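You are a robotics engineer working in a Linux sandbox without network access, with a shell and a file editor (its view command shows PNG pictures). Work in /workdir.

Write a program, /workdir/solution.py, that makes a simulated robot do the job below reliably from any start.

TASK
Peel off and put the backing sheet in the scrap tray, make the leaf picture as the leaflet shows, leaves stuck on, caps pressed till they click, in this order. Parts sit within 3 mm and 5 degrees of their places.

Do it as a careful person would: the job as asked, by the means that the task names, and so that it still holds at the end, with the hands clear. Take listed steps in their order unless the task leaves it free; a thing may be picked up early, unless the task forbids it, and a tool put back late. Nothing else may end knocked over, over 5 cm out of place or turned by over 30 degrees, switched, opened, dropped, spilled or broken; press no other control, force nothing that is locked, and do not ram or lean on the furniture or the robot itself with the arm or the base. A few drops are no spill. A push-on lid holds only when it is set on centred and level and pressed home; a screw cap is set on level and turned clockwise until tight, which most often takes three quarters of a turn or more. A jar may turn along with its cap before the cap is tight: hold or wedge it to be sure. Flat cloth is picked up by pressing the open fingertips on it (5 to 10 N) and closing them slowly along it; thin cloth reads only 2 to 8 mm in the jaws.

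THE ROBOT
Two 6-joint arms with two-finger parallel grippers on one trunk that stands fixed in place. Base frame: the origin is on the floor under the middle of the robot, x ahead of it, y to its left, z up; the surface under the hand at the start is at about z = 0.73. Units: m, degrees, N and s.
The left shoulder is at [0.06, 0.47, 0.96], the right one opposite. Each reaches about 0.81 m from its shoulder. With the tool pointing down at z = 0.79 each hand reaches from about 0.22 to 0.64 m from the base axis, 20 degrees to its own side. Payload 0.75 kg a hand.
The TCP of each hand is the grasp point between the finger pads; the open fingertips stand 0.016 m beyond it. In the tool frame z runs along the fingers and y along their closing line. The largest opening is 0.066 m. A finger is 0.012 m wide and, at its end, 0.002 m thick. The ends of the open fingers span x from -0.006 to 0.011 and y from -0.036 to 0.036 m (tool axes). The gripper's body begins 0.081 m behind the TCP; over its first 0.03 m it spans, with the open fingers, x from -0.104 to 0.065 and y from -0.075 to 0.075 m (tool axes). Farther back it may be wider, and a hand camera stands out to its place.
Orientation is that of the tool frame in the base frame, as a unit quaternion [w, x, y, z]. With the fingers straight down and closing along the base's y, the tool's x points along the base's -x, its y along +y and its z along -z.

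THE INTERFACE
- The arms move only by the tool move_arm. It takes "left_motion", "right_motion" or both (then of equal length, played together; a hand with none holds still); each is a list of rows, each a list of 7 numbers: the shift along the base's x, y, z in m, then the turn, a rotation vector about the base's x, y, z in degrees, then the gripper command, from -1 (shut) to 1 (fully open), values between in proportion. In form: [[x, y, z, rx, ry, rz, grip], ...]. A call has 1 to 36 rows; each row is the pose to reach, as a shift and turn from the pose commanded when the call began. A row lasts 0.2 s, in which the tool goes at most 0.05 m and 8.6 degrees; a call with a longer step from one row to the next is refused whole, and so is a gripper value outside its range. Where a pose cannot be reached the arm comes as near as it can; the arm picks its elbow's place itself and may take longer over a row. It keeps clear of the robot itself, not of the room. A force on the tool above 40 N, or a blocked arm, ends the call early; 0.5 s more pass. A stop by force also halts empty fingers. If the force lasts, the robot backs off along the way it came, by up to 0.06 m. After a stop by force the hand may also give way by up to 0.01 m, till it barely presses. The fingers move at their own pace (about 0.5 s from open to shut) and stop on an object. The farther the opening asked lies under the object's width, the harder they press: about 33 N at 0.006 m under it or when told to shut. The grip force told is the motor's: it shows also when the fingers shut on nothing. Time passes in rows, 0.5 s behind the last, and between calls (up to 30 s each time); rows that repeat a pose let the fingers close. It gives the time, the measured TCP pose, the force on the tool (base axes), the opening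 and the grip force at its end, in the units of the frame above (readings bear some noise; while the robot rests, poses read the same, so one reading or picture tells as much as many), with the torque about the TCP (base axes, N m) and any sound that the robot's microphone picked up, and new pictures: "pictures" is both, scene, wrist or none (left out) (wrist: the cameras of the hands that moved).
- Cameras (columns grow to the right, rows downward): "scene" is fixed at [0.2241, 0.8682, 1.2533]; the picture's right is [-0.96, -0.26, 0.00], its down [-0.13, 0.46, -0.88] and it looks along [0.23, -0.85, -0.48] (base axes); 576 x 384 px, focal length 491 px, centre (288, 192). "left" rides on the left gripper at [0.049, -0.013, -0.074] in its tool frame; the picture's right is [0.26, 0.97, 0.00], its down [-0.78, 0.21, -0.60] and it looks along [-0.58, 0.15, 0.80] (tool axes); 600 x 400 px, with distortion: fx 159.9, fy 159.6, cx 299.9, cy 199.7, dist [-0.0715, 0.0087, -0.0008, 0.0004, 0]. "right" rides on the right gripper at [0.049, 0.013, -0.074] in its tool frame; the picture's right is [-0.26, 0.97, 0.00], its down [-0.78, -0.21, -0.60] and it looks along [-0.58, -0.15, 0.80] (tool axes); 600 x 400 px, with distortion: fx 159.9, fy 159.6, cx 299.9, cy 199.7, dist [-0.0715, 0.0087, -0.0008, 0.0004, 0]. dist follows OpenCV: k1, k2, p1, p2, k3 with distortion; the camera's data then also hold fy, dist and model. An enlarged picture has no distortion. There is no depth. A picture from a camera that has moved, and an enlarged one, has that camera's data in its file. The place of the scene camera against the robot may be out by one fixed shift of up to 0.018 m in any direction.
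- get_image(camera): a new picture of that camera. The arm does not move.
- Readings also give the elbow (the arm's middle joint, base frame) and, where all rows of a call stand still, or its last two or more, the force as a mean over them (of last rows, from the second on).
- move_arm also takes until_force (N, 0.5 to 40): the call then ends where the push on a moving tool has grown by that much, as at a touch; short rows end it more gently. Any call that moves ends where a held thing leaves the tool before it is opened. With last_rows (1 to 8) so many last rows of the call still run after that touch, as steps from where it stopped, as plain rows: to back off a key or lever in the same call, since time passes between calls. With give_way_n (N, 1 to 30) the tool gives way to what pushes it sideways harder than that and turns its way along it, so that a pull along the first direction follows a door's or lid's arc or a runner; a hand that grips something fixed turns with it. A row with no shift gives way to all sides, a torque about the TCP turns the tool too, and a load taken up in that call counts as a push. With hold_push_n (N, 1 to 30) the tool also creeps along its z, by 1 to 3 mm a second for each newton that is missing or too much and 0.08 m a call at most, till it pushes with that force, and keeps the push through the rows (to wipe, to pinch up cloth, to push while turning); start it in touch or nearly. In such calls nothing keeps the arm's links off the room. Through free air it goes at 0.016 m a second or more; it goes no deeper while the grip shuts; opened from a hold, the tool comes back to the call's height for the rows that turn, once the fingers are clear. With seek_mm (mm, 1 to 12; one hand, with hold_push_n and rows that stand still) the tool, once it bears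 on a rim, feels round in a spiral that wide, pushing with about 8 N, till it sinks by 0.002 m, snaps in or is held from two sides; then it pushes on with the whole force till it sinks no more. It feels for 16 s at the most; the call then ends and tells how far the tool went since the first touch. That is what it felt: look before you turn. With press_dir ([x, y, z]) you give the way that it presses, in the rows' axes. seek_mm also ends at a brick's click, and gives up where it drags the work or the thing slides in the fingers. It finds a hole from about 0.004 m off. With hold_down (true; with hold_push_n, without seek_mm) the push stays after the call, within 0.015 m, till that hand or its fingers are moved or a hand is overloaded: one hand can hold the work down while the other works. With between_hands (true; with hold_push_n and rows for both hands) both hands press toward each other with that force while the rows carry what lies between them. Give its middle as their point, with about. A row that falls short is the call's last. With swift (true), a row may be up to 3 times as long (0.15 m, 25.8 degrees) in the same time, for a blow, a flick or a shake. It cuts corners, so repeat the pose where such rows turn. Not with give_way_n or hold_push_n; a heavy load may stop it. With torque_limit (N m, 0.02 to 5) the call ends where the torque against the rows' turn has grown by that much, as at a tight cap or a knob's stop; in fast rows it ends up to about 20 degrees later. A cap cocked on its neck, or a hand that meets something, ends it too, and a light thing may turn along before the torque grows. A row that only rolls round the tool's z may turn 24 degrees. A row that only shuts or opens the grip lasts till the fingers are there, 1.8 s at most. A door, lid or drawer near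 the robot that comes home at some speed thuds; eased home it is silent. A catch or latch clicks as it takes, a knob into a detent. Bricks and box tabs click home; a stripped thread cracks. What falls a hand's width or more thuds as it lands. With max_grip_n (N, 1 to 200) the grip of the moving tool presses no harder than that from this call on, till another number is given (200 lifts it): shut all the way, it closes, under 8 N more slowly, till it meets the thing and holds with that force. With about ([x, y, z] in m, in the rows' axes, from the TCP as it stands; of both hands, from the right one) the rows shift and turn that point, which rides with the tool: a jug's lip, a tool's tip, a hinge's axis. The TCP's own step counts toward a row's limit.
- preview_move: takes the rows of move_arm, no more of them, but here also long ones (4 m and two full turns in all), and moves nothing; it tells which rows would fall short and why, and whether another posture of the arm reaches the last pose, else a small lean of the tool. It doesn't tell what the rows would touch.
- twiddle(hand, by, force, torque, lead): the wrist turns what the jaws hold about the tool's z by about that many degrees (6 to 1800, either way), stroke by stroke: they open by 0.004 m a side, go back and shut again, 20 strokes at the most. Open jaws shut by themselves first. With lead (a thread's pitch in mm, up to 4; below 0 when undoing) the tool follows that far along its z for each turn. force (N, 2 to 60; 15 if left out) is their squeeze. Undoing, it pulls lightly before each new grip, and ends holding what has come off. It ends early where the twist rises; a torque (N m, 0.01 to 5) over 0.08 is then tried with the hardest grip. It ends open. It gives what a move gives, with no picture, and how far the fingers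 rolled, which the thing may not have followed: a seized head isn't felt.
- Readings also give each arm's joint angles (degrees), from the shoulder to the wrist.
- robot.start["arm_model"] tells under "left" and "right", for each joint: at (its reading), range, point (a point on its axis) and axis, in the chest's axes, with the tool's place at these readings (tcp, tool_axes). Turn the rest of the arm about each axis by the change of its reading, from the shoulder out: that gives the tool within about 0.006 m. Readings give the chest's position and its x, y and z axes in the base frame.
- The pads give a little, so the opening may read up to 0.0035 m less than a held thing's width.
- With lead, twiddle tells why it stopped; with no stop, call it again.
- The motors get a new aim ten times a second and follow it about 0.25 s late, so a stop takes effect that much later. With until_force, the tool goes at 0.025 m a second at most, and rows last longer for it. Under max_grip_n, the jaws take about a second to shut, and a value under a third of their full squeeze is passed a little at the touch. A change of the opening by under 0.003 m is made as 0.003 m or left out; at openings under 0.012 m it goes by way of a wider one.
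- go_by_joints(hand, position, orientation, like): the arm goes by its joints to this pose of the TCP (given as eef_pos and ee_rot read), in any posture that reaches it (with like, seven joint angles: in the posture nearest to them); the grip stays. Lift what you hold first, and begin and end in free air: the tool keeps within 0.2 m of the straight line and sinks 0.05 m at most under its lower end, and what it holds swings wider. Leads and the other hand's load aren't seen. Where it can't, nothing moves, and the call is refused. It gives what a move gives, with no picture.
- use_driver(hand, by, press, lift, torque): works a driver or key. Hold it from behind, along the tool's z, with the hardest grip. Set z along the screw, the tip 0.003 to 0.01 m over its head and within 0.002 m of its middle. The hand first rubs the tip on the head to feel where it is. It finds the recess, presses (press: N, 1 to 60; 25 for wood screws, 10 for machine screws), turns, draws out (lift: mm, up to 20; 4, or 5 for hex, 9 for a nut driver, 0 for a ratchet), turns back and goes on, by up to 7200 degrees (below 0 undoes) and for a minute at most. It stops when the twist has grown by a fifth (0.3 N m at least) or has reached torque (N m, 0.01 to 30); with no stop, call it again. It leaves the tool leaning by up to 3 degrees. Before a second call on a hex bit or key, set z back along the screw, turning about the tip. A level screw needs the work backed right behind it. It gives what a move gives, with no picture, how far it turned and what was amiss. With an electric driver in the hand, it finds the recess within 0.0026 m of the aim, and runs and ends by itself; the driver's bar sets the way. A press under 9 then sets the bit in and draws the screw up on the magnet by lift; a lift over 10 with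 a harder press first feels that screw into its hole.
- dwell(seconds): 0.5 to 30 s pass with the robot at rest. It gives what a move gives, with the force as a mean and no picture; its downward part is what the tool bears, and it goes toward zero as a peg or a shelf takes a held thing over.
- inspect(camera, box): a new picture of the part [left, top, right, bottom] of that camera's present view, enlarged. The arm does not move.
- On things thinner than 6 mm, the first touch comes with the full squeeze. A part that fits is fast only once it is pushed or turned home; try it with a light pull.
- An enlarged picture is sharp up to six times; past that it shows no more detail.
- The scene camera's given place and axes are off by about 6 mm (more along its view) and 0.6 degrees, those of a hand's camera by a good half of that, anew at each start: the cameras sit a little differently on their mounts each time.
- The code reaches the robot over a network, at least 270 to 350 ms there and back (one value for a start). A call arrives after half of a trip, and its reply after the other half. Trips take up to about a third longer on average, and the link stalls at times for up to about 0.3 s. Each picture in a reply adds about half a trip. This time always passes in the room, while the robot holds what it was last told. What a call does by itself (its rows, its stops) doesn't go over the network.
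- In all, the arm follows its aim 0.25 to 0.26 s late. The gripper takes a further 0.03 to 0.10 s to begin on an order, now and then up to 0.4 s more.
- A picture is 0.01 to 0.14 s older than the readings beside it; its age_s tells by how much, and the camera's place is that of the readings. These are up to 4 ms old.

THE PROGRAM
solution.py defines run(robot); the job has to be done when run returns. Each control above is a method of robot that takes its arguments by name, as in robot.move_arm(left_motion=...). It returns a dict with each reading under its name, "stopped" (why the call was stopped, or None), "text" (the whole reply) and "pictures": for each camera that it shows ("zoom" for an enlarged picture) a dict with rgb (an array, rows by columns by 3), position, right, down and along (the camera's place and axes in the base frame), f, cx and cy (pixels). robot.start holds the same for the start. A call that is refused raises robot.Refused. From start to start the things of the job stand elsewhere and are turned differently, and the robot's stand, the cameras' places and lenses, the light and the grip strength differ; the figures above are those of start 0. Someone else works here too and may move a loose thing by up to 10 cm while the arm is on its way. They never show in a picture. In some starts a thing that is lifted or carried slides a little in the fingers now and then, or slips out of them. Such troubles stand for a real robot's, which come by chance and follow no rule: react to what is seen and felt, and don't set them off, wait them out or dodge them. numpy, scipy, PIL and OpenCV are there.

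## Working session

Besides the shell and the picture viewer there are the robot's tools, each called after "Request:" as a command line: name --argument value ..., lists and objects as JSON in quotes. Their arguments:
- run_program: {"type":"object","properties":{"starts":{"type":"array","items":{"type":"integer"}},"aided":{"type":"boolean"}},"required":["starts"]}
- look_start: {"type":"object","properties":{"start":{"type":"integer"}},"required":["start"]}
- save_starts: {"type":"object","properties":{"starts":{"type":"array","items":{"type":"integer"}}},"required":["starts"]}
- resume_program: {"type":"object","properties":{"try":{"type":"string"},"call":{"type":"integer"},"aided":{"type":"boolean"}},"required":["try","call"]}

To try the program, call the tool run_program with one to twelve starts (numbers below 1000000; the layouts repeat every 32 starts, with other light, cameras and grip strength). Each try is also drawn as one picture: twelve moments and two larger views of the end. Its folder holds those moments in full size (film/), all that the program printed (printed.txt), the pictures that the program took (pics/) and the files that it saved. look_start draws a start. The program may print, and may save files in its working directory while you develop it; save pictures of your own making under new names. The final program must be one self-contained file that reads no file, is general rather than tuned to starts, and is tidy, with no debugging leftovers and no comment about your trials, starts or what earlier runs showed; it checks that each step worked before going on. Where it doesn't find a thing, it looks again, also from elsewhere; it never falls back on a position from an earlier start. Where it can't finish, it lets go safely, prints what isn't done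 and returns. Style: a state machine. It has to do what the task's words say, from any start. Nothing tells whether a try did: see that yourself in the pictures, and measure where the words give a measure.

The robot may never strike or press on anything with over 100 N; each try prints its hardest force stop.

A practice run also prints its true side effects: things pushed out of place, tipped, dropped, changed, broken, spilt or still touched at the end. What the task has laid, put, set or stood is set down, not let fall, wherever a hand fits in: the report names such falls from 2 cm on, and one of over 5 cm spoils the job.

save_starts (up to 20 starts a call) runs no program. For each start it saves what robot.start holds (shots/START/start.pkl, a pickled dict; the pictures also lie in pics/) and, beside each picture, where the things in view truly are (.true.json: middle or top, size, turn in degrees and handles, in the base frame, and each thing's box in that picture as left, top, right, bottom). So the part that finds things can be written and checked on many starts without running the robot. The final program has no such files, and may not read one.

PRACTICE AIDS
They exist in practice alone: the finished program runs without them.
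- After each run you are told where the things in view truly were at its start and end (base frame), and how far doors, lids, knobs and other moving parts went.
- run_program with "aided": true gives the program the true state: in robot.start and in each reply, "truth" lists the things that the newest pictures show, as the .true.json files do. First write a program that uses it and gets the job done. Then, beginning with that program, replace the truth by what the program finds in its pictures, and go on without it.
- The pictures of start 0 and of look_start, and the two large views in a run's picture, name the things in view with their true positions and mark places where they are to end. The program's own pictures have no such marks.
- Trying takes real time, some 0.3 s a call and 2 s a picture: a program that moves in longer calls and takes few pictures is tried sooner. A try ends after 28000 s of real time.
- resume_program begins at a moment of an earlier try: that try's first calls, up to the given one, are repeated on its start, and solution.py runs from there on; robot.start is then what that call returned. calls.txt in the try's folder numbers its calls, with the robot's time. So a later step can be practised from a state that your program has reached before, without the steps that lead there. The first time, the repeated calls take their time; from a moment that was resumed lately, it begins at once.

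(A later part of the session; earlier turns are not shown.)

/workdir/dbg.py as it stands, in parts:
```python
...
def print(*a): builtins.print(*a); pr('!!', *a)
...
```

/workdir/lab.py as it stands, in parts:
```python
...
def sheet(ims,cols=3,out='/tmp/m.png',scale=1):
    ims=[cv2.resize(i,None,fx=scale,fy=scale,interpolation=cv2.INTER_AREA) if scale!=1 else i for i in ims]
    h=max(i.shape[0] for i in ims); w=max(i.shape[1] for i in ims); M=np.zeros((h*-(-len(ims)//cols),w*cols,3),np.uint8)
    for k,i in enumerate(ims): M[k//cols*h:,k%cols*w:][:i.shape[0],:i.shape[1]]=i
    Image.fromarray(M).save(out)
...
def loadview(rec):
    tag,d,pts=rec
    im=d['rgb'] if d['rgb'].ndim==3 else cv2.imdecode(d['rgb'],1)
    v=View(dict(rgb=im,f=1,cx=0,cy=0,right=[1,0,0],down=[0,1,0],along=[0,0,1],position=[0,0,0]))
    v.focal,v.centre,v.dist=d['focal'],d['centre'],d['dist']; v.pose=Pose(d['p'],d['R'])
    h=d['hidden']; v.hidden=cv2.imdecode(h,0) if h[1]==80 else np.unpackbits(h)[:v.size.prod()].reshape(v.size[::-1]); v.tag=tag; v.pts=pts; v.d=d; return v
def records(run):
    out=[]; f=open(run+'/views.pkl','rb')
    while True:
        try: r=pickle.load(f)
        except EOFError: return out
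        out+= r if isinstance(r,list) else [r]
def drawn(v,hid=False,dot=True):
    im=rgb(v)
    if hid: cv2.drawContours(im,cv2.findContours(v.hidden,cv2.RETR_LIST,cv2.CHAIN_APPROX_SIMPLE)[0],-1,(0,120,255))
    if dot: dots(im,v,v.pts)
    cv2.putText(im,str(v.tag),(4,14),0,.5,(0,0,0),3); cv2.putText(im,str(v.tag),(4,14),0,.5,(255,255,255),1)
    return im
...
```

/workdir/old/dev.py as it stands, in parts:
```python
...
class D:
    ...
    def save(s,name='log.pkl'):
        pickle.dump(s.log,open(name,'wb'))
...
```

Request:
run_program --starts '[200,201,202,203,204,205,206,207,208,209,210,214]' --aided false

```text
start 200: the program ran to its end; ended at 1072 s after 780 calls; force stops 0; side effects: none; picture: runs/056_start200/film.png
truly, at the start (base frame, m): backing sheet middle [0.56, -0.028, 0.761], turned -90.0 degrees; scrap tray top [0.56, -0.273, 0.743], turned -90.0 degrees; inked leaf middle [0.39, 0.017, 0.75], turned -102.0 degrees; inked leaf middle [0.39, 0.107, 0.75], turned -75.0 degrees; inked leaf middle [0.39, -0.163, 0.75], turned -82.0 degrees; inked leaf middle [0.39, -0.073, 0.75], turned -110.0 degrees; window frame middle [0.56, 0.222, 0.743], turned -88.0 degrees; corner cap middle [0.381, 0.303, 0.745], turned -126.0 degrees; corner cap middle [0.437, 0.324, 0.745], turned -47.0 degrees; corner cap middle [0.406, -0.378, 0.745], turned 117.0 degrees; corner cap middle [0.33, 0.006, 0.745], turned -22.0 degrees; scrap tray middle [0.56, -0.273, 0.749], turned -90.0 degrees; picture work board middle [0.5, -0.028, 0.738], turned -90.0 degrees; foil panel middle [0.56, -0.028, 0.751], turned -90.0 degrees; leaf pane middle [0.496, 0.458, 0.739], turned 0.0 degrees
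truly, at the end (base frame, m): backing sheet middle [0.559, -0.274, 0.758], turned -90.0 degrees; scrap tray top [0.56, -0.273, 0.743], turned -90.0 degrees; inked leaf middle [0.599, 0.013, 0.749], turned -64.0 degrees; inked leaf middle [0.599, -0.069, 0.749], turned -115.0 degrees; inked leaf middle [0.518, 0.013, 0.749], turned -50.0 degrees; inked leaf middle [0.518, -0.069, 0.749], turned -125.0 degrees; window frame middle [0.56, -0.029, 0.75], turned -90.0 degrees; corner cap middle [0.476, 0.055, 0.76], turned -140.0 degrees; corner cap middle [0.642, 0.055, 0.76], turned -142.0 degrees; corner cap middle [0.642, -0.111, 0.76], turned 62.0 degrees; corner cap middle [0.476, -0.111, 0.76], turned -36.0 degrees; leaf pane middle [0.496, 0.458, 0.739], turned 0.0 degrees; leaf pane middle [0.493, 0.542, 0.739], turned -94.0 degrees; scrap tray middle [0.56, -0.273, 0.749], turned -90.0 degrees; leaf pane middle [0.601, 0.447, 0.739], turned 144.0 degrees; leaf pane middle [0.595, 0.525, 0.739], turned 38.0 degrees
The leaf picture is finished.

start 201: the program ran to its end; ended at 1002 s after 755 calls; force stops 0; side effects: none; picture: runs/056_start201/film.png
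truly, at the start (base frame, m): backing sheet middle [0.56, -0.028, 0.761], turned -90.0 degrees; scrap tray top [0.56, -0.273, 0.743], turned -90.0 degrees; inked leaf middle [0.39, 0.017, 0.75], turned -102.0 degrees; inked leaf middle [0.39, 0.107, 0.75], turned -75.0 degrees; inked leaf middle [0.39, -0.163, 0.75], turned -82.0 degrees; inked leaf middle [0.39, -0.073, 0.75], turned -110.0 degrees; window frame middle [0.56, 0.222, 0.743], turned -88.0 degrees; corner cap middle [0.358, 0.221, 0.745], turned -122.0 degrees; corner cap middle [0.311, 0.138, 0.736], turned 102.0 degrees; corner cap middle [0.385, -0.369, 0.745], turned 124.0 degrees; corner cap middle [0.342, -0.308, 0.745], turned 18.0 degrees; picture work board middle [0.5, -0.028, 0.738], turned -90.0 degrees; scrap tray middle [0.56, -0.273, 0.749], turned -90.0 degrees; foil panel middle [0.56, -0.028, 0.751], turned -90.0 degrees
truly, at the end (base frame, m): backing sheet middle [0.56, -0.275, 0.758], turned -91.0 degrees; scrap tray top [0.56, -0.273, 0.743], turned -90.0 degrees; inked leaf middle [0.599, 0.012, 0.749], turned -65.0 degrees; inked leaf middle [0.6, -0.068, 0.749], turned -115.0 degrees; inked leaf middle [0.519, 0.014, 0.749], turned -50.0 degrees; inked leaf middle [0.517, -0.067, 0.749], turned -125.0 degrees; window frame middle [0.56, -0.028, 0.75], turned -90.0 degrees; corner cap middle [0.643, 0.055, 0.76], turned 159.0 degrees; corner cap middle [0.477, 0.056, 0.76], turned 61.0 degrees; corner cap middle [0.642, -0.111, 0.76], turned -168.0 degrees; corner cap middle [0.476, -0.11, 0.76], turned 7.0 degrees; leaf pane middle [0.496, 0.458, 0.739], turned 0.0 degrees; leaf pane middle [0.493, 0.542, 0.739], turned -94.0 degrees; leaf pane middle [0.601, 0.447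, 0.739], turned 144.0 degrees; scrap tray middle [0.56, -0.273, 0.749], turned -90.0 degrees; leaf pane middle [0.595, 0.525, 0.739], turned 38.0 degrees
Setback: the cap isn't where it was
Setback: the right hand doesn't get where it should
The leaf picture is finished.

start 202: the program ran to its end; ended at 1351 s after 965 calls; force stops 0; side effects: none; picture: runs/056_start202/film.png
truly, at the start (base frame, m): backing sheet middle [0.61, 0.072, 0.761], turned -90.0 degrees; scrap tray top [0.61, -0.173, 0.743], turned -90.0 degrees; inked leaf middle [0.44, 0.117, 0.75], turned -102.0 degrees; inked leaf middle [0.44, 0.207, 0.75], turned -75.0 degrees; inked leaf middle [0.44, -0.063, 0.75], turned -82.0 degrees; inked leaf middle [0.44, 0.027, 0.75], turned -110.0 degrees; window frame middle [0.62, 0.332, 0.743], turned -177.0 degrees; corner cap middle [0.452, 0.389, 0.745], turned 22.0 degrees; corner cap middle [0.36, 0.102, 0.736], turned -4.0 degrees; corner cap middle [0.391, -0.247, 0.745], turned -68.0 degrees; corner cap middle [0.45, -0.157, 0.745], turned -111.0 degrees; scrap tray middle [0.61, -0.173, 0.749], turned -90.0 degrees; picture work board middle [0.55, 0.072, 0.738], turned -90.0 degrees
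truly, at the end (base frame, m): backing sheet middle [0.607, -0.175, 0.758], turned -90.0 degrees; scrap tray top [0.61, -0.173, 0.743], turned -90.0 degrees; inked leaf middle [0.652, 0.113, 0.749], turned -65.0 degrees; inked leaf middle [0.65, 0.032, 0.749], turned -115.0 degrees; inked leaf middle [0.569, 0.113, 0.749], turned -50.0 degrees; inked leaf middle [0.57, 0.032, 0.749], turned -125.0 degrees; window frame middle [0.611, 0.072, 0.75], turned -180.0 degrees; corner cap middle [0.693, 0.156, 0.76], turned -80.0 degrees; corner cap middle [0.527, 0.154, 0.76], turned -24.0 degrees; corner cap middle [0.529, -0.012, 0.76], turned 51.0 degrees; corner cap middle [0.695, -0.01, 0.76], turned -91.0 degrees
Setback: the panel doesn't show where it was
Setback: the left hand doesn't get where it should
The leaf picture is finished.

start 203: the program ran to its end; ended at 805 s after 610 calls; force stops 0; side effects: none; picture: runs/056_start203/film.png
truly, at the start (base frame, m): backing sheet middle [0.46, 0.122, 0.761], turned -90.0 degrees; scrap tray top [0.46, -0.123, 0.743], turned -90.0 degrees; inked leaf middle [0.29, 0.167, 0.75], turned -102.0 degrees; inked leaf middle [0.29, 0.257, 0.75], turned -75.0 degrees; inked leaf middle [0.29, -0.013, 0.75], turned -82.0 degrees; inked leaf middle [0.29, 0.077, 0.75], turned -110.0 degrees; window frame middle [0.46, 0.372, 0.743], turned -88.0 degrees; corner cap middle [0.299, 0.362, 0.745], turned -139.0 degrees; corner cap middle [0.284, 0.322, 0.745], turned 150.0 degrees; corner cap middle [0.226, 0.123, 0.745], turned -169.0 degrees; corner cap middle [0.267, -0.125, 0.745], turned 145.0 degrees; scrap tray middle [0.46, -0.123, 0.749], turned -90.0 degrees; picture work board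 middle [0.4, 0.122, 0.738], turned -90.0 degrees; foil panel middle [0.46, 0.122, 0.751], turned -90.0 degrees
truly, at the end (base frame, m): backing sheet middle [0.458, -0.124, 0.758], turned -90.0 degrees; scrap tray top [0.46, -0.123, 0.743], turned -90.0 degrees; inked leaf middle [0.5, 0.162, 0.749], turned -65.0 degrees; inked leaf middle [0.499, 0.081, 0.749], turned -115.0 degrees; inked leaf middle [0.417, 0.162, 0.749], turned -50.0 degrees; inked leaf middle [0.417, 0.081, 0.749], turned -124.0 degrees; window frame middle [0.46, 0.122, 0.75], turned -90.0 degrees; corner cap middle [0.542, 0.039, 0.76], turned -137.0 degrees; corner cap middle [0.376, 0.205, 0.76], turned 142.0 degrees; corner cap middle [0.542, 0.205, 0.76], turned -107.0 degrees; corner cap middle [0.376, 0.039, 0.76], turned 137.0 degrees; leaf pane middle [0.396, 0.608, 0.739], turned 0.0 degrees; leaf pane middle [0.501, 0.597, 0.739], turned 144.0 degrees; leaf pane middle [0.393, 0.692, 0.739], turned -94.0 degrees; leaf pane middle [0.494, 0.674, 0.739], turned 38.0 degrees; picture work board middle [0.4, 0.122, 0.738], turned -90.0 degrees
The leaf picture is finished.

start 204: the program ran to its end; ended at 844 s after 628 calls; force stops 0; side effects: none; picture: runs/056_start204/film.png
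truly, at the start (base frame, m): backing sheet middle [0.46, 0.072, 0.761], turned -90.0 degrees; scrap tray top [0.46, -0.173, 0.743], turned -90.0 degrees; inked leaf middle [0.29, 0.117, 0.75], turned -102.0 degrees; inked leaf middle [0.29, 0.207, 0.75], turned -75.0 degrees; inked leaf middle [0.29, -0.063, 0.75], turned -82.0 degrees; inked leaf middle [0.29, 0.027, 0.75], turned -110.0 degrees; window frame middle [0.46, 0.322, 0.743], turned -88.0 degrees; corner cap middle [0.21, 0.247, 0.736], turned 37.0 degrees; corner cap middle [0.294, 0.398, 0.745], turned -142.0 degrees; corner cap middle [0.216, -0.24, 0.739], turned -33.0 degrees; corner cap middle [0.27, -0.2, 0.745], turned 33.0 degrees; scrap tray middle [0.46, -0.173, 0.749], turned -90.0 degrees; picture work board middle [0.4, 0.072, 0.738], turned -90.0 degrees; foil panel middle [0.46, 0.072, 0.751], turned -90.0 degrees; leaf pane middle [0.502, 0.546, 0.739], turned 144.0 degrees; leaf pane middle [0.396, 0.558, 0.739], turned 0.0 degrees
truly, at the end (base frame, m): backing sheet middle [0.46, -0.174, 0.758], turned -90.0 degrees; scrap tray top [0.46, -0.173, 0.743], turned -90.0 degrees; inked leaf middle [0.501, 0.112, 0.749], turned -65.0 degrees; inked leaf middle [0.5, 0.032, 0.749], turned -115.0 degrees; inked leaf middle [0.418, 0.113, 0.749], turned -50.0 degrees; inked leaf middle [0.418, 0.031, 0.749], turned -125.0 degrees; window frame middle [0.46, 0.071, 0.75], turned -90.0 degrees; corner cap middle [0.376, 0.154, 0.76], turned 28.0 degrees; corner cap middle [0.542, 0.154, 0.76], turned -160.0 degrees; corner cap middle [0.542, -0.012, 0.76], turned 13.0 degrees; corner cap middle [0.376, -0.012, 0.76], turned 15.0 degrees; leaf pane middle [0.396, 0.558, 0.739], turned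 0.0 degrees; leaf pane middle [0.394, 0.642, 0.739], turned -94.0 degrees; leaf pane middle [0.502, 0.546, 0.739], turned 144.0 degrees; leaf pane middle [0.495, 0.624, 0.739], turned 38.0 degrees; scrap tray middle [0.46, -0.173, 0.749], turned -90.0 degrees
Setback: the frame isn't where it was
The leaf picture is finished.

start 205: the program ran to its end; ended at 996 s after 718 calls; force stops 0; side effects: none; picture: runs/056_start205/film.png
truly, at the start (base frame, m): backing sheet middle [0.56, -0.028, 0.761], turned -90.0 degrees; scrap tray top [0.56, -0.273, 0.743], turned -90.0 degrees; inked leaf middle [0.39, 0.017, 0.75], turned -102.0 degrees; inked leaf middle [0.39, 0.107, 0.75], turned -75.0 degrees; inked leaf middle [0.39, -0.163, 0.75], turned -82.0 degrees; inked leaf middle [0.39, -0.073, 0.75], turned -110.0 degrees; window frame middle [0.56, 0.222, 0.743], turned -88.0 degrees; corner cap middle [0.315, 0.179, 0.736], turned -173.0 degrees; corner cap middle [0.388, 0.278, 0.745], turned 101.0 degrees; corner cap middle [0.431, -0.362, 0.745], turned -77.0 degrees; corner cap middle [0.335, -0.308, 0.745], turned 135.0 degrees; picture work board middle [0.5, -0.028, 0.738], turned -90.0 degrees; foil panel middle [0.56, -0.028, 0.751], turned -90.0 degrees; scrap tray middle [0.56, -0.273, 0.749], turned -90.0 degrees
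truly, at the end (base frame, m): backing sheet middle [0.559, -0.275, 0.758], turned -91.0 degrees; scrap tray top [0.56, -0.273, 0.743], turned -90.0 degrees; inked leaf middle [0.6, 0.013, 0.749], turned -64.0 degrees; inked leaf middle [0.6, -0.07, 0.749], turned -115.0 degrees; inked leaf middle [0.519, 0.013, 0.749], turned -50.0 degrees; inked leaf middle [0.519, -0.068, 0.749], turned -125.0 degrees; window frame middle [0.56, -0.028, 0.75], turned -90.0 degrees; corner cap middle [0.476, 0.054, 0.76], turned 150.0 degrees; corner cap middle [0.642, 0.055, 0.76], turned -8.0 degrees; corner cap middle [0.643, -0.111, 0.76], turned 33.0 degrees; corner cap middle [0.477, -0.112, 0.76], turned 136.0 degrees; leaf pane middle [0.494, 0.542, 0.739], turned -94.0 degrees; leaf pane middle [0.602, 0.446, 0.739], turned 144.0 degrees; leaf pane middle [0.595, 0.524, 0.739], turned 38.0 degrees; scrap tray middle [0.56, -0.273, 0.749], turned -90.0 degrees
The leaf picture is finished.

start 206: the program ran to its end; ended at 941 s after 703 calls; force stops 0; side effects: none; picture: runs/056_start206/film.png
truly, at the start (base frame, m): backing sheet middle [0.51, 0.072, 0.761], turned -90.0 degrees; scrap tray top [0.51, -0.173, 0.743], turned -90.0 degrees; inked leaf middle [0.34, 0.117, 0.75], turned -102.0 degrees; inked leaf middle [0.34, 0.207, 0.75], turned -75.0 degrees; inked leaf middle [0.34, -0.063, 0.75], turned -82.0 degrees; inked leaf middle [0.34, 0.027, 0.75], turned -110.0 degrees; window frame middle [0.51, 0.322, 0.743], turned -88.0 degrees; corner cap middle [0.291, 0.43, 0.745], turned 54.0 degrees; corner cap middle [0.263, -0.003, 0.736], turned -175.0 degrees; corner cap middle [0.303, -0.193, 0.745], turned 167.0 degrees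; corner cap middle [0.325, -0.231, 0.745], turned -2.0 degrees; picture work board middle [0.45, 0.072, 0.738], turned -90.0 degrees; foil panel middle [0.51, 0.072, 0.751], turned -90.0 degrees; scrap tray middle [0.51, -0.173, 0.749], turned -90.0 degrees
truly, at the end (base frame, m): backing sheet middle [0.508, -0.176, 0.758], turned -90.0 degrees; scrap tray top [0.51, -0.173, 0.743], turned -90.0 degrees; inked leaf middle [0.55, 0.114, 0.749], turned -65.0 degrees; inked leaf middle [0.551, 0.032, 0.749], turned -116.0 degrees; inked leaf middle [0.468, 0.113, 0.749], turned -51.0 degrees; inked leaf middle [0.469, 0.031, 0.749], turned -125.0 degrees; window frame middle [0.511, 0.072, 0.75], turned -90.0 degrees; corner cap middle [0.427, 0.155, 0.76], turned 26.0 degrees; corner cap middle [0.593, 0.155, 0.76], turned -82.0 degrees; corner cap middle [0.427, -0.011, 0.76], turned -151.0 degrees; corner cap middle [0.593, -0.011, 0.76], turned 66.0 degrees; leaf pane middle [0.446, 0.558, 0.739], turned 0.0 degrees; leaf pane middle [0.444, 0.642, 0.739], turned -94.0 degrees; leaf pane middle [0.552, 0.546, 0.739], turned 144.0 degrees; leaf pane middle [0.545, 0.624, 0.739], turned 38.0 degrees; scrap tray middle [0.51, -0.173, 0.749], turned -90.0 degrees
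Setback: the cap isn't where it was
The leaf picture is finished.

start 207: the program ran to its end; ended at 1242 s after 941 calls; force stops 0; side effects: none; picture: runs/056_start207/film.png
truly, at the start (base frame, m): backing sheet middle [0.61, 0.122, 0.761], turned -90.0 degrees; scrap tray top [0.61, -0.123, 0.743], turned -90.0 degrees; inked leaf middle [0.44, 0.167, 0.75], turned -102.0 degrees; inked leaf middle [0.44, 0.257, 0.75], turned -75.0 degrees; inked leaf middle [0.44, -0.013, 0.75], turned -82.0 degrees; inked leaf middle [0.44, 0.077, 0.75], turned -110.0 degrees; window frame middle [0.61, 0.372, 0.743], turned -88.0 degrees; corner cap middle [0.363, 0.181, 0.736], turned -44.0 degrees; corner cap middle [0.366, 0.145, 0.736], turned -150.0 degrees; corner cap middle [0.377, -0.023, 0.745], turned 126.0 degrees; corner cap middle [0.456, -0.182, 0.745], turned 11.0 degrees; scrap tray middle [0.61, -0.123, 0.749], turned -90.0 degrees; picture work board middle [0.55, 0.122, 0.738], turned -90.0 degrees; foil panel middle [0.61, 0.122, 0.751], turned -90.0 degrees
truly, at the end (base frame, m): backing sheet middle [0.61, -0.125, 0.758], turned -91.0 degrees; scrap tray top [0.61, -0.123, 0.743], turned -90.0 degrees; inked leaf middle [0.651, 0.162, 0.749], turned -65.0 degrees; inked leaf middle [0.651, 0.081, 0.749], turned -115.0 degrees; inked leaf middle [0.569, 0.162, 0.749], turned -50.0 degrees; inked leaf middle [0.569, 0.081, 0.749], turned -125.0 degrees; window frame middle [0.61, 0.122, 0.75], turned -90.0 degrees; corner cap middle [0.528, 0.038, 0.76], turned -78.0 degrees; corner cap middle [0.527, 0.204, 0.76], turned -174.0 degrees; corner cap middle [0.693, 0.205, 0.76], turned 138.0 degrees; corner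 cap middle [0.694, 0.039, 0.76], turned 36.0 degrees
Setback: the left hand doesn't get where it should
The leaf picture is finished.

start 208: the program ran to its end; ended at 975 s after 720 calls; force stops 0; side effects: none; picture: runs/056_start208/film.png
truly, at the start (base frame, m): backing sheet middle [0.51, 0.022, 0.761], turned -90.0 degrees; scrap tray top [0.51, -0.223, 0.743], turned -90.0 degrees; inked leaf middle [0.34, 0.067, 0.75], turned -102.0 degrees; inked leaf middle [0.34, 0.157, 0.75], turned -75.0 degrees; inked leaf middle [0.34, -0.113, 0.75], turned -82.0 degrees; inked leaf middle [0.34, -0.023, 0.75], turned -110.0 degrees; window frame middle [0.51, 0.272, 0.743], turned -88.0 degrees; corner cap middle [0.357, 0.346, 0.745], turned 83.0 degrees; corner cap middle [0.287, 0.227, 0.745], turned 123.0 degrees; corner cap middle [0.313, -0.281, 0.745], turned 88.0 degrees; corner cap middle [0.278, -0.125, 0.745], turned 32.0 degrees; picture work board middle [0.45, 0.022, 0.738], turned -90.0 degrees; foil panel middle [0.51, 0.022, 0.751], turned -90.0 degrees; scrap tray middle [0.51, -0.223, 0.749], turned -90.0 degrees
truly, at the end (base frame, m): backing sheet middle [0.509, -0.226, 0.758], turned -91.0 degrees; scrap tray top [0.51, -0.223, 0.743], turned -90.0 degrees; inked leaf middle [0.551, 0.064, 0.749], turned -65.0 degrees; inked leaf middle [0.55, -0.019, 0.749], turned -115.0 degrees; inked leaf middle [0.469, 0.063, 0.749], turned -50.0 degrees; inked leaf middle [0.469, -0.018, 0.749], turned -125.0 degrees; window frame middle [0.51, 0.023, 0.75], turned -90.0 degrees; corner cap middle [0.593, 0.105, 0.76], turned 121.0 degrees; corner cap middle [0.427, 0.105, 0.76], turned 132.0 degrees;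 corner cap middle [0.428, -0.061, 0.76], turned 67.0 degrees; corner cap middle [0.594, -0.061, 0.76], turned 115.0 degrees; leaf pane middle [0.446, 0.508, 0.739], turned 0.0 degrees; leaf pane middle [0.443, 0.592, 0.739], turned -94.0 degrees; leaf pane middle [0.551, 0.497, 0.739], turned 144.0 degrees; leaf pane middle [0.545, 0.574, 0.739], turned 38.0 degrees; scrap tray middle [0.51, -0.223, 0.749], turned -90.0 degrees
Setback: the left arm was stopped: stopped in row 1 (left hand): the held thing left the tool; the commanded pose is now the measured one
Setback: the cap isn't where it was
The leaf picture is finished.

start 209: the program ran to its end; ended at 962 s after 720 calls; force stops 0; side effects: none; picture: runs/056_start209/film.png
truly, at the start (base frame, m): backing sheet middle [0.51, -0.028, 0.761], turned -90.0 degrees; scrap tray top [0.51, -0.273, 0.743], turned -90.0 degrees; inked leaf middle [0.34, 0.017, 0.75], turned -102.0 degrees; inked leaf middle [0.34, 0.107, 0.75], turned -75.0 degrees; inked leaf middle [0.34, -0.163, 0.75], turned -82.0 degrees; inked leaf middle [0.34, -0.073, 0.75], turned -110.0 degrees; window frame middle [0.51, 0.222, 0.743], turned -88.0 degrees; corner cap middle [0.295, 0.258, 0.745], turned 123.0 degrees; corner cap middle [0.282, 0.072, 0.745], turned -109.0 degrees; corner cap middle [0.304, -0.24, 0.745], turned 110.0 degrees; corner cap middle [0.301, -0.329, 0.745], turned 17.0 degrees; picture work board middle [0.45, -0.028, 0.738], turned -90.0 degrees; foil panel middle [0.51, -0.028, 0.751], turned -90.0 degrees; scrap tray middle [0.51, -0.273, 0.749], turned -90.0 degrees
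truly, at the end (base frame, m): backing sheet middle [0.51, -0.275, 0.758], turned -90.0 degrees; scrap tray top [0.51, -0.273, 0.743], turned -90.0 degrees; inked leaf middle [0.551, 0.013, 0.749], turned -64.0 degrees; inked leaf middle [0.552, -0.07, 0.749], turned -114.0 degrees; inked leaf middle [0.469, 0.012, 0.749], turned -50.0 degrees; inked leaf middle [0.47, -0.071, 0.749], turned -124.0 degrees; window frame middle [0.511, -0.028, 0.75], turned -90.0 degrees; corner cap middle [0.593, 0.055, 0.76], turned 40.0 degrees; corner cap middle [0.427, 0.054, 0.76], turned -111.0 degrees; corner cap middle [0.595, -0.111, 0.76], turned -165.0 degrees; corner cap middle [0.429, -0.112, 0.76], turned 27.0 degrees; scrap tray middle [0.51, -0.273, 0.749], turned -90.0 degrees
Setback: the right arm was stopped: stopped in row 7 (right hand): the held thing left the tool; the commanded pose is now the measured one
The leaf picture is finished.

start 210: the program ran to its end; ended at 990 s after 722 calls; force stops 0; side effects: none; picture: runs/056_start210/film.png
truly, at the start (base frame, m): backing sheet middle [0.51, 0.022, 0.761], turned -90.0 degrees; scrap tray top [0.51, -0.223, 0.743], turned -90.0 degrees; inked leaf middle [0.34, 0.067, 0.75], turned -102.0 degrees; inked leaf middle [0.34, 0.157, 0.75], turned -75.0 degrees; inked leaf middle [0.34, -0.113, 0.75], turned -82.0 degrees; inked leaf middle [0.34, -0.023, 0.75], turned -110.0 degrees; window frame middle [0.51, 0.272, 0.743], turned -88.0 degrees; corner cap middle [0.349, 0.361, 0.745], turned -67.0 degrees; corner cap middle [0.388, 0.318, 0.745], turned 60.0 degrees; corner cap middle [0.376, -0.246, 0.745], turned -161.0 degrees; corner cap middle [0.294, -0.203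, 0.745], turned -114.0 degrees; scrap tray middle [0.51, -0.223, 0.749], turned -90.0 degrees; picture work board middle [0.45, 0.022, 0.738], turned -90.0 degrees; foil panel middle [0.51, 0.022, 0.751], turned -90.0 degrees
truly, at the end (base frame, m): backing sheet middle [0.508, -0.225, 0.758], turned -89.0 degrees; scrap tray top [0.51, -0.223, 0.743], turned -90.0 degrees; inked leaf middle [0.551, 0.063, 0.749], turned -66.0 degrees; inked leaf middle [0.55, -0.019, 0.749], turned -115.0 degrees; inked leaf middle [0.47, 0.064, 0.749], turned -51.0 degrees; inked leaf middle [0.468, -0.018, 0.749], turned -126.0 degrees; window frame middle [0.51, 0.022, 0.75], turned -90.0 degrees; corner cap middle [0.594, 0.105, 0.76], turned 107.0 degrees; corner cap middle [0.592, -0.061, 0.76], turned -77.0 degrees; corner cap middle [0.426, -0.06, 0.76], turned -152.0 degrees; leaf pane middle [0.446, 0.508, 0.739], turned 0.0 degrees; leaf pane middle [0.552, 0.496, 0.739], turned 144.0 degrees; scrap tray middle [0.51, -0.223, 0.749], turned -90.0 degrees; leaf pane middle [0.671, 0.512, 0.74], turned 86.0 degrees; leaf pane middle [0.68, 0.586, 0.739], turned -93.0 degrees
The leaf picture is finished.

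start 214: the program ran to its end; ended at 823 s after 589 calls; force stops 0; side effects: none; picture: runs/056_start214/film.png
truly, at the start (base frame, m): backing sheet middle [0.51, 0.122, 0.761], turned -90.0 degrees; scrap tray top [0.51, -0.123, 0.743], turned -90.0 degrees; inked leaf middle [0.34, 0.167, 0.75], turned -102.0 degrees; inked leaf middle [0.34, 0.257, 0.75], turned -75.0 degrees; inked leaf middle [0.34, -0.013, 0.75], turned -82.0 degrees; inked leaf middle [0.34, 0.077, 0.75], turned -110.0 degrees; window frame middle [0.51, 0.372, 0.743], turned -88.0 degrees; corner cap middle [0.296, 0.396, 0.745], turned -67.0 degrees; corner cap middle [0.262, 0.379, 0.736], turned 6.0 degrees; corner cap middle [0.384, -0.134, 0.745], turned -118.0 degrees; corner cap middle [0.365, -0.219, 0.745], turned 19.0 degrees; picture work board middle [0.45, 0.122, 0.738], turned -90.0 degrees; foil panel middle [0.51, 0.122, 0.751], turned -90.0 degrees; scrap tray middle [0.51, -0.123, 0.749], turned -90.0 degrees; leaf pane middle [0.446, 0.608, 0.739], turned 0.0 degrees; leaf picture leaflet middle [0.781, 0.114, 0.863], turned -92.0 degrees
truly, at the end (base frame, m): backing sheet middle [0.508, -0.127, 0.758], turned -89.0 degrees; scrap tray top [0.51, -0.124, 0.743], turned -90.0 degrees; inked leaf middle [0.55, 0.162, 0.749], turned -65.0 degrees; inked leaf middle [0.551, 0.08, 0.749], turned -115.0 degrees; inked leaf middle [0.469, 0.163, 0.749], turned -50.0 degrees; inked leaf middle [0.469, 0.081, 0.749], turned -124.0 degrees; window frame middle [0.51, 0.122, 0.75], turned -90.0 degrees; corner cap middle [0.592, 0.205, 0.76], turned -171.0 degrees; corner cap middle [0.426, 0.204, 0.76], turned -28.0 degrees; corner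 cap middle [0.593, 0.039, 0.76], turned -41.0 degrees; corner cap middle [0.427, 0.038, 0.76], turned 3.0 degrees; leaf pane middle [0.446, 0.608, 0.739], turned 0.0 degrees; leaf pane middle [0.444, 0.692, 0.739], turned -94.0 degrees; leaf pane middle [0.552, 0.596, 0.739], turned 144.0 degrees; picture work board middle [0.45, 0.122, 0.738], turned -90.0 degrees
The leaf picture is finished.
```

```bash
cd /workdir; for s in 200 201 202 203 204 205 206 207 208 209 210 214; do grep -m1 "    sink" runs/056_start$s/out.txt | cut -c1-120; done; for s in 201 202 207; do echo == $s; grep -B7 "!! Setback: the \(panel\|left hand\|right hand\)" runs/056_start$s/out.txt | cut -c1-200; done; python -c "
from PIL import Image
im=Image.open('runs/056_start210/film.png'); im.crop((0,600,1280,1000)).save('/tmp/m.png')"
```

```text
    sink 7 [-1.9 -0.3 14.7  0.1  0.3  0.3] [ 0.3 -0.   1.   0.   0.2  0.4]
    sink 10 [-0.7 -0.8 15.4 -0.2  0.1  0. ] [ 0.1 -0.9 -0.6  0.2 -0.6 -1. ]
    sink 6 [ 0.1 -0.2 16.   0.2 -0.1  0. ] [-1.1 -0.6 -0.   0.1  0.4 -0.1]
    sink 5 [-1.5 -0.4 16.4  0.1 -0.1  0.4] [ 0.2  0.6  0.4  0.1 -0.4  0.2]
    sink 10 [-1.1 -2.  13.3  0.   0.4  0. ] [ 1.2  0.6  0.9  0.7 -0.4  0. ]
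    sink 9 [-0.6  0.  14.2 -0.3  0.4  0.3] [-0.4  0.1  1.  -0.2  0.2 -0.7]
    sink 7 [-0.2 -0.6 16.4 -0.1  0.  -0. ] [-1.5 -0.4 -2.2 -0.1  0.5  0.2]
    sink 12 [-1.9 -0.1 14.9 -0.1  0.6  0.4] [ 1.7  0.9  2.9  0.8 -0.5 -0.9]
    sink 13 [-2.1 -0.6 15.8  0.1  0.5  0.5] [ 1.   0.2  0.7  0.6  0.  -0.9]
    sink 9 [-2.6 -1.4 13.7 -0.1  0.6  0. ] [ 0.4  0.1 -0.   0.2 -0.2  0.2]
    sink 5 [-1.8 -1.1 14.6  0.1  0.3  0.2] [-1.2 -0.8  0.1 -0.   0.4  0.4]
    sink 8 [-1.  -2.  14.9 -0.   0.2  0.1] [ 0.4  0.   1.1  0.4 -0.4  0.9]
== 201
        nudge miss [-0.4  1.3  0.4 -0.1 -0.1  0.1] want [ 2.  0.  0. -3.  0.  0.] got [ 0. -0.  0. -0.  0.  0.] sag [  5.  -1. -16.   6.  10.  -4.] F [1.8, -0.1, -0.9]
        nudge miss [ 4.4 -3.9 -0.1 -0.1  0.  -0.1] want [ 2.  0.  0. -3.  0.  0.] got [ 7.  1. -2. -1.  3.  5.] sag [  3.  -1. -16.   5.   9.  -5.] F [-0.7, -0.6, 0.6]
        nudge miss [ 4.5 -3.2  0.3  0.2 -0.1 -0.3] want [-6.  0.  0.  0.  0. -5.] got [-0.  0. -0.  1.  1. -4.] sag [  1.  -1. -16.   5.   8.  -5.] F [-4.6, -5.8, 0.4]
        nudge miss [ 2.  -3.2 -0.2 -0.2  0.  -0.2] want [-6.  0.  0. -0. -4.  0.] got [-2.  1. -2.  0. -3.  0.] sag [  0.  -2. -15.   5.   8.  -5.] F [-0.6, -0.7, -0.5]
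        nudge miss [ 2.1 -3.3 -0.1 -0.1  0.  -0.5] want [-4.  0.  0.  3.  0. -3.] got [-0. -1.  2. -0. -2. -3.] sag [ -1.  -1. -16.   6.   9.  -5.] F [1.7, 3.4, 0.6]
        nudge miss [ 2.  -3.  -0.  -0.   0.  -0.3] want [-4.  0.  0.  3.  0.  0.] got [ 0.  1. -2.  0.  2.  0.] sag [ -2.  -2. -15.   6.   8.  -6.] F [-0.2, -0.4, 0.4]
        nudge miss [ 2.  -3.  -0.  -0.   0.  -0.3] want [-4.  0.  0.  2.  0.  0.] got [0. 0. 0. 0. 0. 0.] sag [ -3.  -2. -15.   7.   8.  -6.] F [-0.3, -1.3, 0.0]
!! Setback: the right hand doesn't get where it should
== 202
      look 148 r [-1.   1.4  0.2 -0.1  0.4  0.1] mat0.97/51 cap0.69/82 scr0.33/62 
    find cap 0.73/53 [-160. -229.    5.] y1 l0 0.7s
      look 150 r [ 0.3  0.1 -0.   0.1  0.  -0. ] mat0.89/45 scr0.36/68 cap0.64/85 
      look 152 r [-0.3  0.4 -0.   0.1  0.2  0.3] mat0.84/42 scr0.43/48 cap0.64/86 
    picked gap 0.0138 [ 0.1 -0.   0.5  0.1 -0.9  0.1]
      look 154 r [ 1.5 -1.3 -0.6 -0.1 -0.1 -0.3] mat0.94/65 pin0.53/22 scr0.01/32 fra0.85/46 cap0.97/14 H[-0.4 -0.2 -0.5 -0.   1.8  0. ]
      look 156 r [-1.2 -0.5 -1.9  0.   0.   0.2] mat0.97/60 pin0.27/6 scr0.05/41 cap0.73/24 H[ 0.2 -0.1 -1.9 -0.  -2.2  0. ]
!! Setback: the panel doesn't show where it was
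--
        nudge miss [4.  4.7 1.2 0.1 0.3 0.9] want [  6. -10.   0.  -2.   0.   1.] got [ 0. -1.  1.  0. -1.  2.] sag [  1.   4. -27. -10.  16.  11.] F [6.6, -8.4, -6.0]
        nudge miss [3.9 4.4 1.3 0.2 0.2 0.8] want [ 6.  0. -6. -3.  4.  0.] got [ 1.  1. -2. -3.  1.  2.] sag [  3.   4. -28. -10.  16.  10.] F [2.4, -4.1, -1.2]
        nudge miss [ 3.9  4.4  1.5  0.3 -0.   1. ] want [  6. -10.   0.   0.   0.   0.] got [ 1. -0.  0. -4. -1.  4.] sag [  5.   3. -28.  -8.  17.   9.] F [8.6, -10.8, -6.6]
        nudge miss [ 3.3  3.3  1.   0.3 -0.   0.9] want [  5. -10.   0.   4.   2.  -4.] got [ 1. -1.  2.  0. -1. -0.] sag [  6.   3. -28.  -7.  17.   8.] F [8.1, -9.7, -5.8]
        nudge miss [-1.6 -4.5  1.4  0.  -0.2 -0.1] want [ 4. 11. -9.  0.  6.  0.] got [ 7.  2. -3. -0.  5.  0.] sag [  4.   4. -29.  -7.  17.   7.] F [-14.8, 14.1, 6.2]
        nudge miss [-1.7 -3.9  1.   0.1 -0.2 -0.1] want [-5.  0.  0.  5. -3. -5.] got [-0.  0. -1. -1.  0. -0.] sag [  3.   4. -29.  -6.  16.   6.] F [-13.4, 12.4, 0.8]
        nudge miss [-1.5 -3.8  0.9  0.1 -0.2 -0.3] want [-5.  0.  0.  6.  0. -5.] got [-1.  1. -2.  0.  3. -1.] sag [  2.   3. -28.  -4.  15.   5.] F [-3.6, 3.3, -0.7]
!! Setback: the left hand doesn't get where it should
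== 207
        nudge miss [ 4.1  4.6  0.9 -0.2 -0.3  0.4] want [ 6.  0.  0.  5.  0. -3.] got [-0. -1.  3.  4. -1. -4.] sag [  5.  -1. -15.   2.  10.  -2.] F [-10.7, 7.7, 1.1]
        nudge miss [ 2.9  3.1  0.8 -0.2 -0.3  0.3] want [ 6.  0.  0.  0. -4.  0.] got [ 2.  1. -1. -1.  0.  1.] sag [  7.  -1. -14.   2.   9.  -2.] F [-2.1, -0.5, 0.1]
        nudge miss [ 1.5  0.5  0.7 -0.2 -0.3  0.2] want [ 5.  0.  0.  0. -3.  0.] got [ 3. -1.  1. -1. -1.  2.] sag [  7.  -1. -14.   2.   9.  -3.] F [-7.6, 3.6, 1.5]
        nudge miss [-1.5 -4.4  0.3 -0.4 -0.1 -0.7] want [ 0.  0.  0.  5. -3. -5.] got [ 4.  2. -3.  5.  2. -8.] sag [  6.  -2. -13.   2.   7.  -2.] F [-9.3, 6.7, -1.0]
        nudge miss [-2.9 -5.5 -0.  -0.2  0.2 -0.8] want [-4.  0.  0. -3. -5.  4.] got [ 1. -0.  1.  1. -3. -1.] sag [  4.  -2. -14.   1.   7.  -0.] F [-3.3, 2.5, 1.0]
        nudge miss [-2.9 -5.3  0.2 -0.3  0.2 -0.7] want [-6.  0.  0.  0.  0.  2.] got [-0.  0.  0. -0. -0.  1.] sag [  2.  -2. -14.   1.   7.  -0.] F [-5.8, 4.6, -1.1]
        nudge miss [-2.9 -5.2  0.3 -0.3  0.2 -0.7] want [-6.  0.  0.  0.  0.  0.] got [-0.  0. -0.  0.  0. -0.] sag [  1.  -2. -14.   1.   7.   0.] F [4.4, -3.9, -1.0]
!! Setback: the left hand doesn't get where it should
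```

View /tmp/m.png

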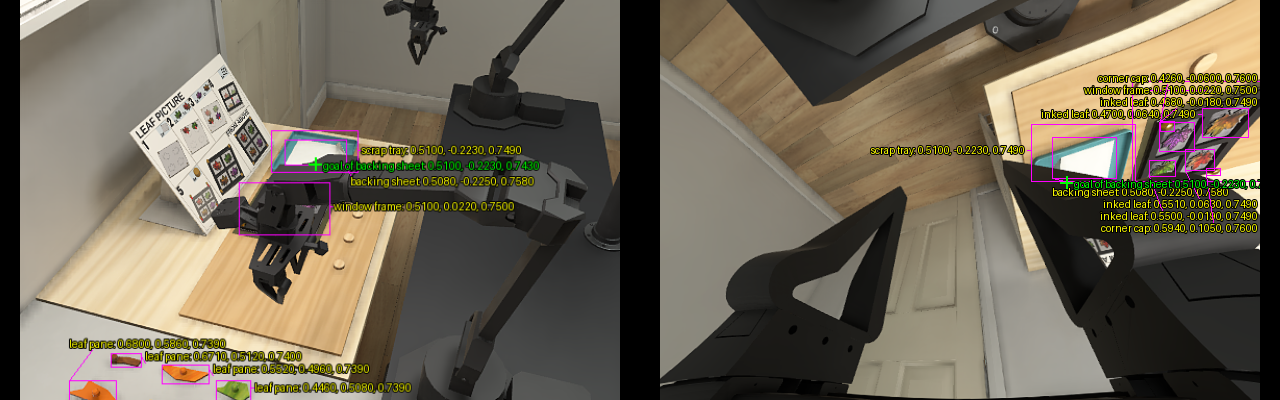

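```bash
cd /workdir; python - <<'P'
from lab import *
R=records('runs/056_start202'); Q=records('runs/056_start210')
sheet([drawn(loadview(R[i])) for i in (153,155,156)]+[drawn(loadview(Q[-1]),dot=False)],2,scale=1.3)
v=loadview(R[156]); print([(b[0],len(p)) for b,p in zip(v.d['bodies'],loadview(R[155]).pts) if len(p)])
P
grep -n "PRESS_CAP\|Setback\|CENTRE" runs/056_start202/out.txt | cut -c1-100;  grep "placed" runs/056_start2*/out.txt | grep panel | cut -c1-100
```

```text
[('mat', 60), ('scrap tray', 40), ('backing sheet', 16), ('red leaf', 6), ('green leaf', 1), ('purple leaf', 3), ('frame', 13), ('cap', 14)]
165:PRESS_CAP c457 t643.7 
178:PRESS_CAP c505 t706.9 
187:!! Setback: the panel doesn't show where it was
190:PRESS_CAP c540 t765.8 
205:PRESS_CAP c605 t847.7 
219:PRESS_CAP c663 t928.7 
262:PRESS_CAP c832 t1162.0 
263:CENTRE_PANEL c832 t1162.0 
285:!! Setback: the left hand doesn't get where it should
287:CENTRE_PANEL c869 t1215.5 
299:CENTRE_PANEL c902 t1259.9 
311:CENTRE_PANEL c930 t1299.5 
323:CENTRE_PANEL c958 t1338.6 
runs/056_start200/out.txt:    placed panel 0.37 [-1.1 -0.  -0.1]
runs/056_start201/out.txt:    placed panel 0.34 [-0.8  0.7 -0.3]
runs/056_start202/out.txt:    placed panel 0.14 [0.4 0.1 0.6]
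runs/056_start203/out.txt:    placed panel 0.32 [-0.8 -0.5  0. ]
runs/056_start204/out.txt:    placed panel 0.36 [-0.6 -0.9  0. ]
runs/056_start205/out.txt:    placed panel 0.29 [-0.8 -0.3  0.2]
runs/056_start206/out.txt:    placed panel 0.07 [0.  0.2 0.2]
runs/056_start207/out.txt:    placed panel 0.30 [ 0.5 -0.8  0.1]
runs/056_start208/out.txt:    placed panel 0.07 [ 0.2 -0.1  0.1]
runs/056_start209/out.txt:    placed panel 0.20 [ 0.4 -0.4  0.6]
runs/056_start210/out.txt:    placed panel 0.19 [-0.3  0.5 -0.5]
runs/056_start214/out.txt:    placed panel 0.19 [-0.5 -0.3  0.3]
```

View /tmp/m.png

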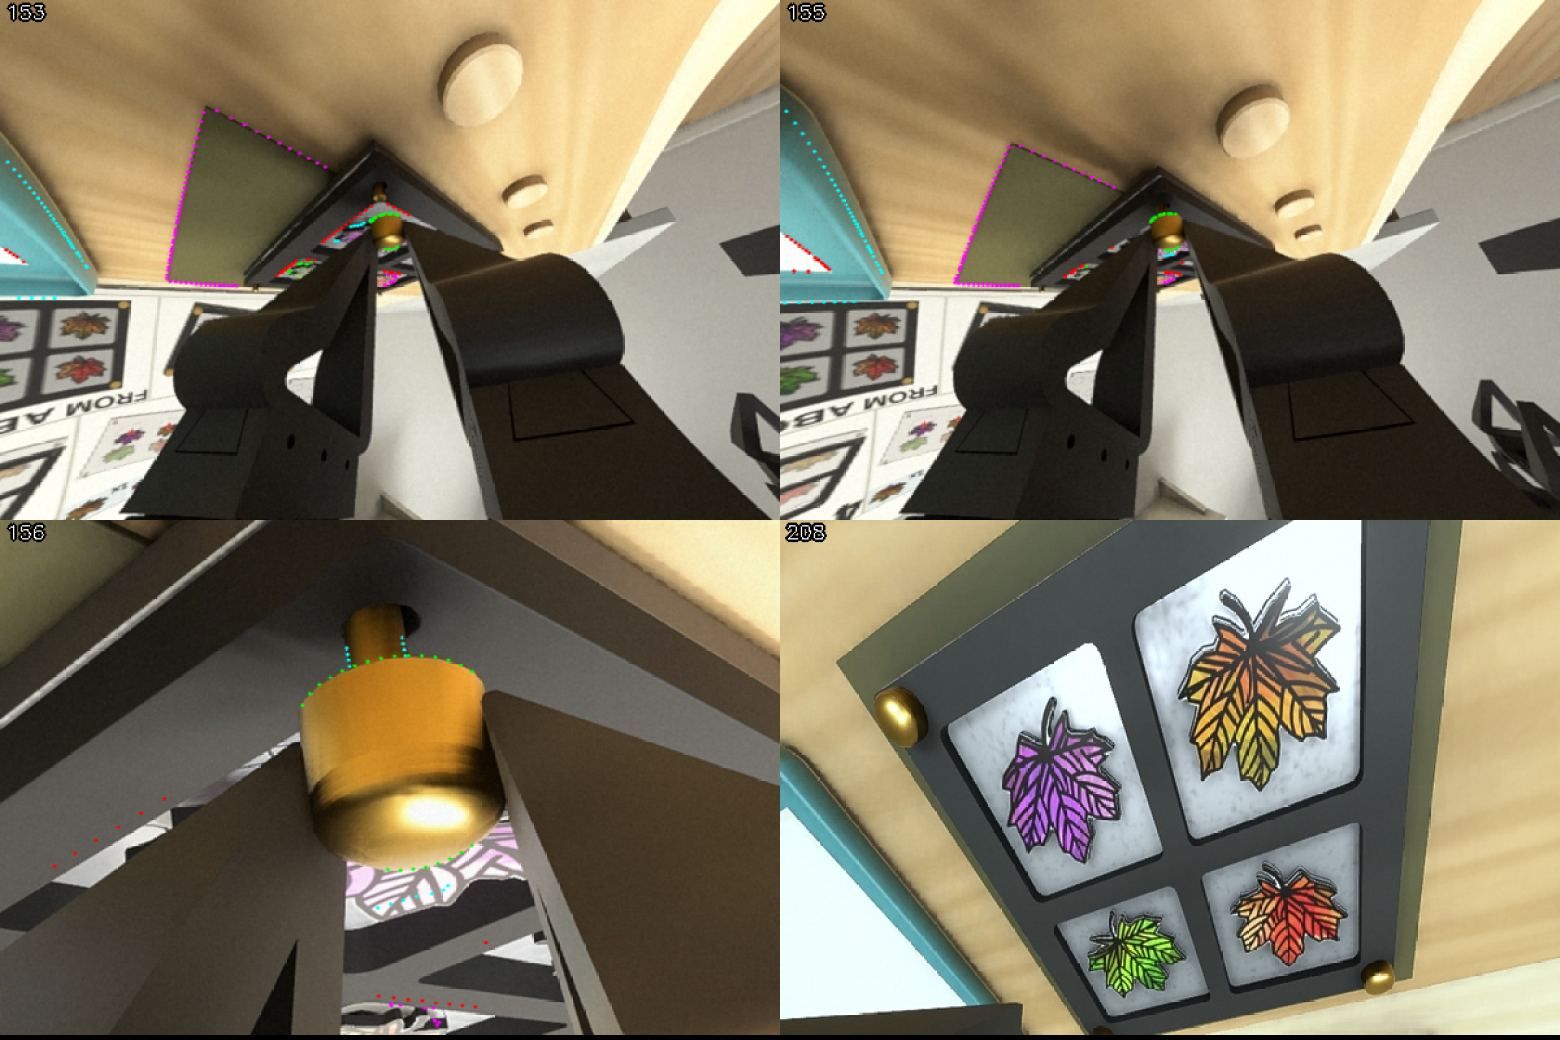

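```bash
cd /workdir; python - <<'P'
from lab import *
Q=records('runs/056_start210')
sheet([drawn(loadview(Q[i]),dot=False) for i in (-2,-5,-6,-7,-11,-12)],3,scale=1)
P
tail -22 runs/056_start210/out.txt | cut -c1-170; sed -n '/^PRESS_CAP/,$p' runs/056_start210/out.txt | grep "REPLY" | cut -c1-120
```

```text
  REACH_FOR c695 t947.0 frame left cost 0.48 tilt 24>24 head -86>-85 to [ 1. -0. 14.] y-90 l0
      look 199 l [-0.2  0.6 -0.9  0.3 -0.2  0. ] mat0.61/116 scr0.68/71 bac0.70/48 red0.66/106 gre0.41/39 ora0.59/146 fra0.72/109 cap0.67/58 cap0.58/48 
      look 201 l [ 0.7 -0.4 -0.2  0.1 -0.3 -0.1] mat0.93/58 scr0.30/59 bac0.97/51 red0.47/64 gre0.27/67 ora0.39/70 fra0.85/95 cap0.78/30 
      look 203 l [ 0.4 -0.2  0.1  0.  -0.2 -0. ] mat0.96/58 red0.42/37 gre0.18/60 ora0.29/39 fra0.88/94 cap0.81/31 
      before fingers 0 believed [-2.4 -0.1  0.   0.   0.  -1. ] hand [490.   98.2 765.3] 
      after fingers [ 0.5 -0.5  0.6 -0.3 -0.  -0.1] 0.0109 
      before fingers 0.022 believed [-0.6 -0.5  0.   0.   0.   0.2] hand [491.6  98.  767.1] 
      after fingers [ 0.6 -0.3  0.8 -0.3 -0.1 -0.2] 0.0221 
      look 204 l [ 1.6  0.7  0.6 -0.1 -0.2  0.2] mat0.97/77 scr0.66/30 red0.70/69 ora0.69/73 fra0.94/79 
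  SLID [-0.1 -0.2  0.   0.   0.  -0.4] 
CENTRE_PANEL c715 t976.1 
      look 206 l [-0.3  0.3  1.6 -0.1  0.2  0.1] mat0.82/208 scr0.94/92 bac0.81/79 red0.63/138 gre0.68/136 ora0.51/194 pur0.58/156 fra0.76/167 
CHECK c719 t982.3 
      look 208 l [ 0.2  0.2  0.2 -0.1 -0.   0. ] mat0.95/201 scr0.88/92 bac0.82/80 red0.70/147 gre0.71/138 ora0.53/193 pur0.63/158 fra0.92/166 
    placed panel 0.19 [-0.3  0.5 -0.5]
    placed red leaf 0.08 [ 0.  -0.2  0.1]
    placed green leaf 0.11 [-0.3 -0.1  0.3]
    placed orange leaf 0.23 [ 0.6  0.3 -0.3]
    placed purple leaf 0.19 [-0.4  0.4 -0.7]
    placed frame 0.20 [ 0.6 -0.2  0.1]
!! The leaf picture is finished.
END t 989.4 calls 722 real 589 cpu 58
   REPLY 471 641.5 ['heard: snap']
   REPLY 534 722.2 ['heard: snap']
   REPLY 604 814.6 ['heard: snap']
   REPLY 653 883.3 ['heard: snap']
```

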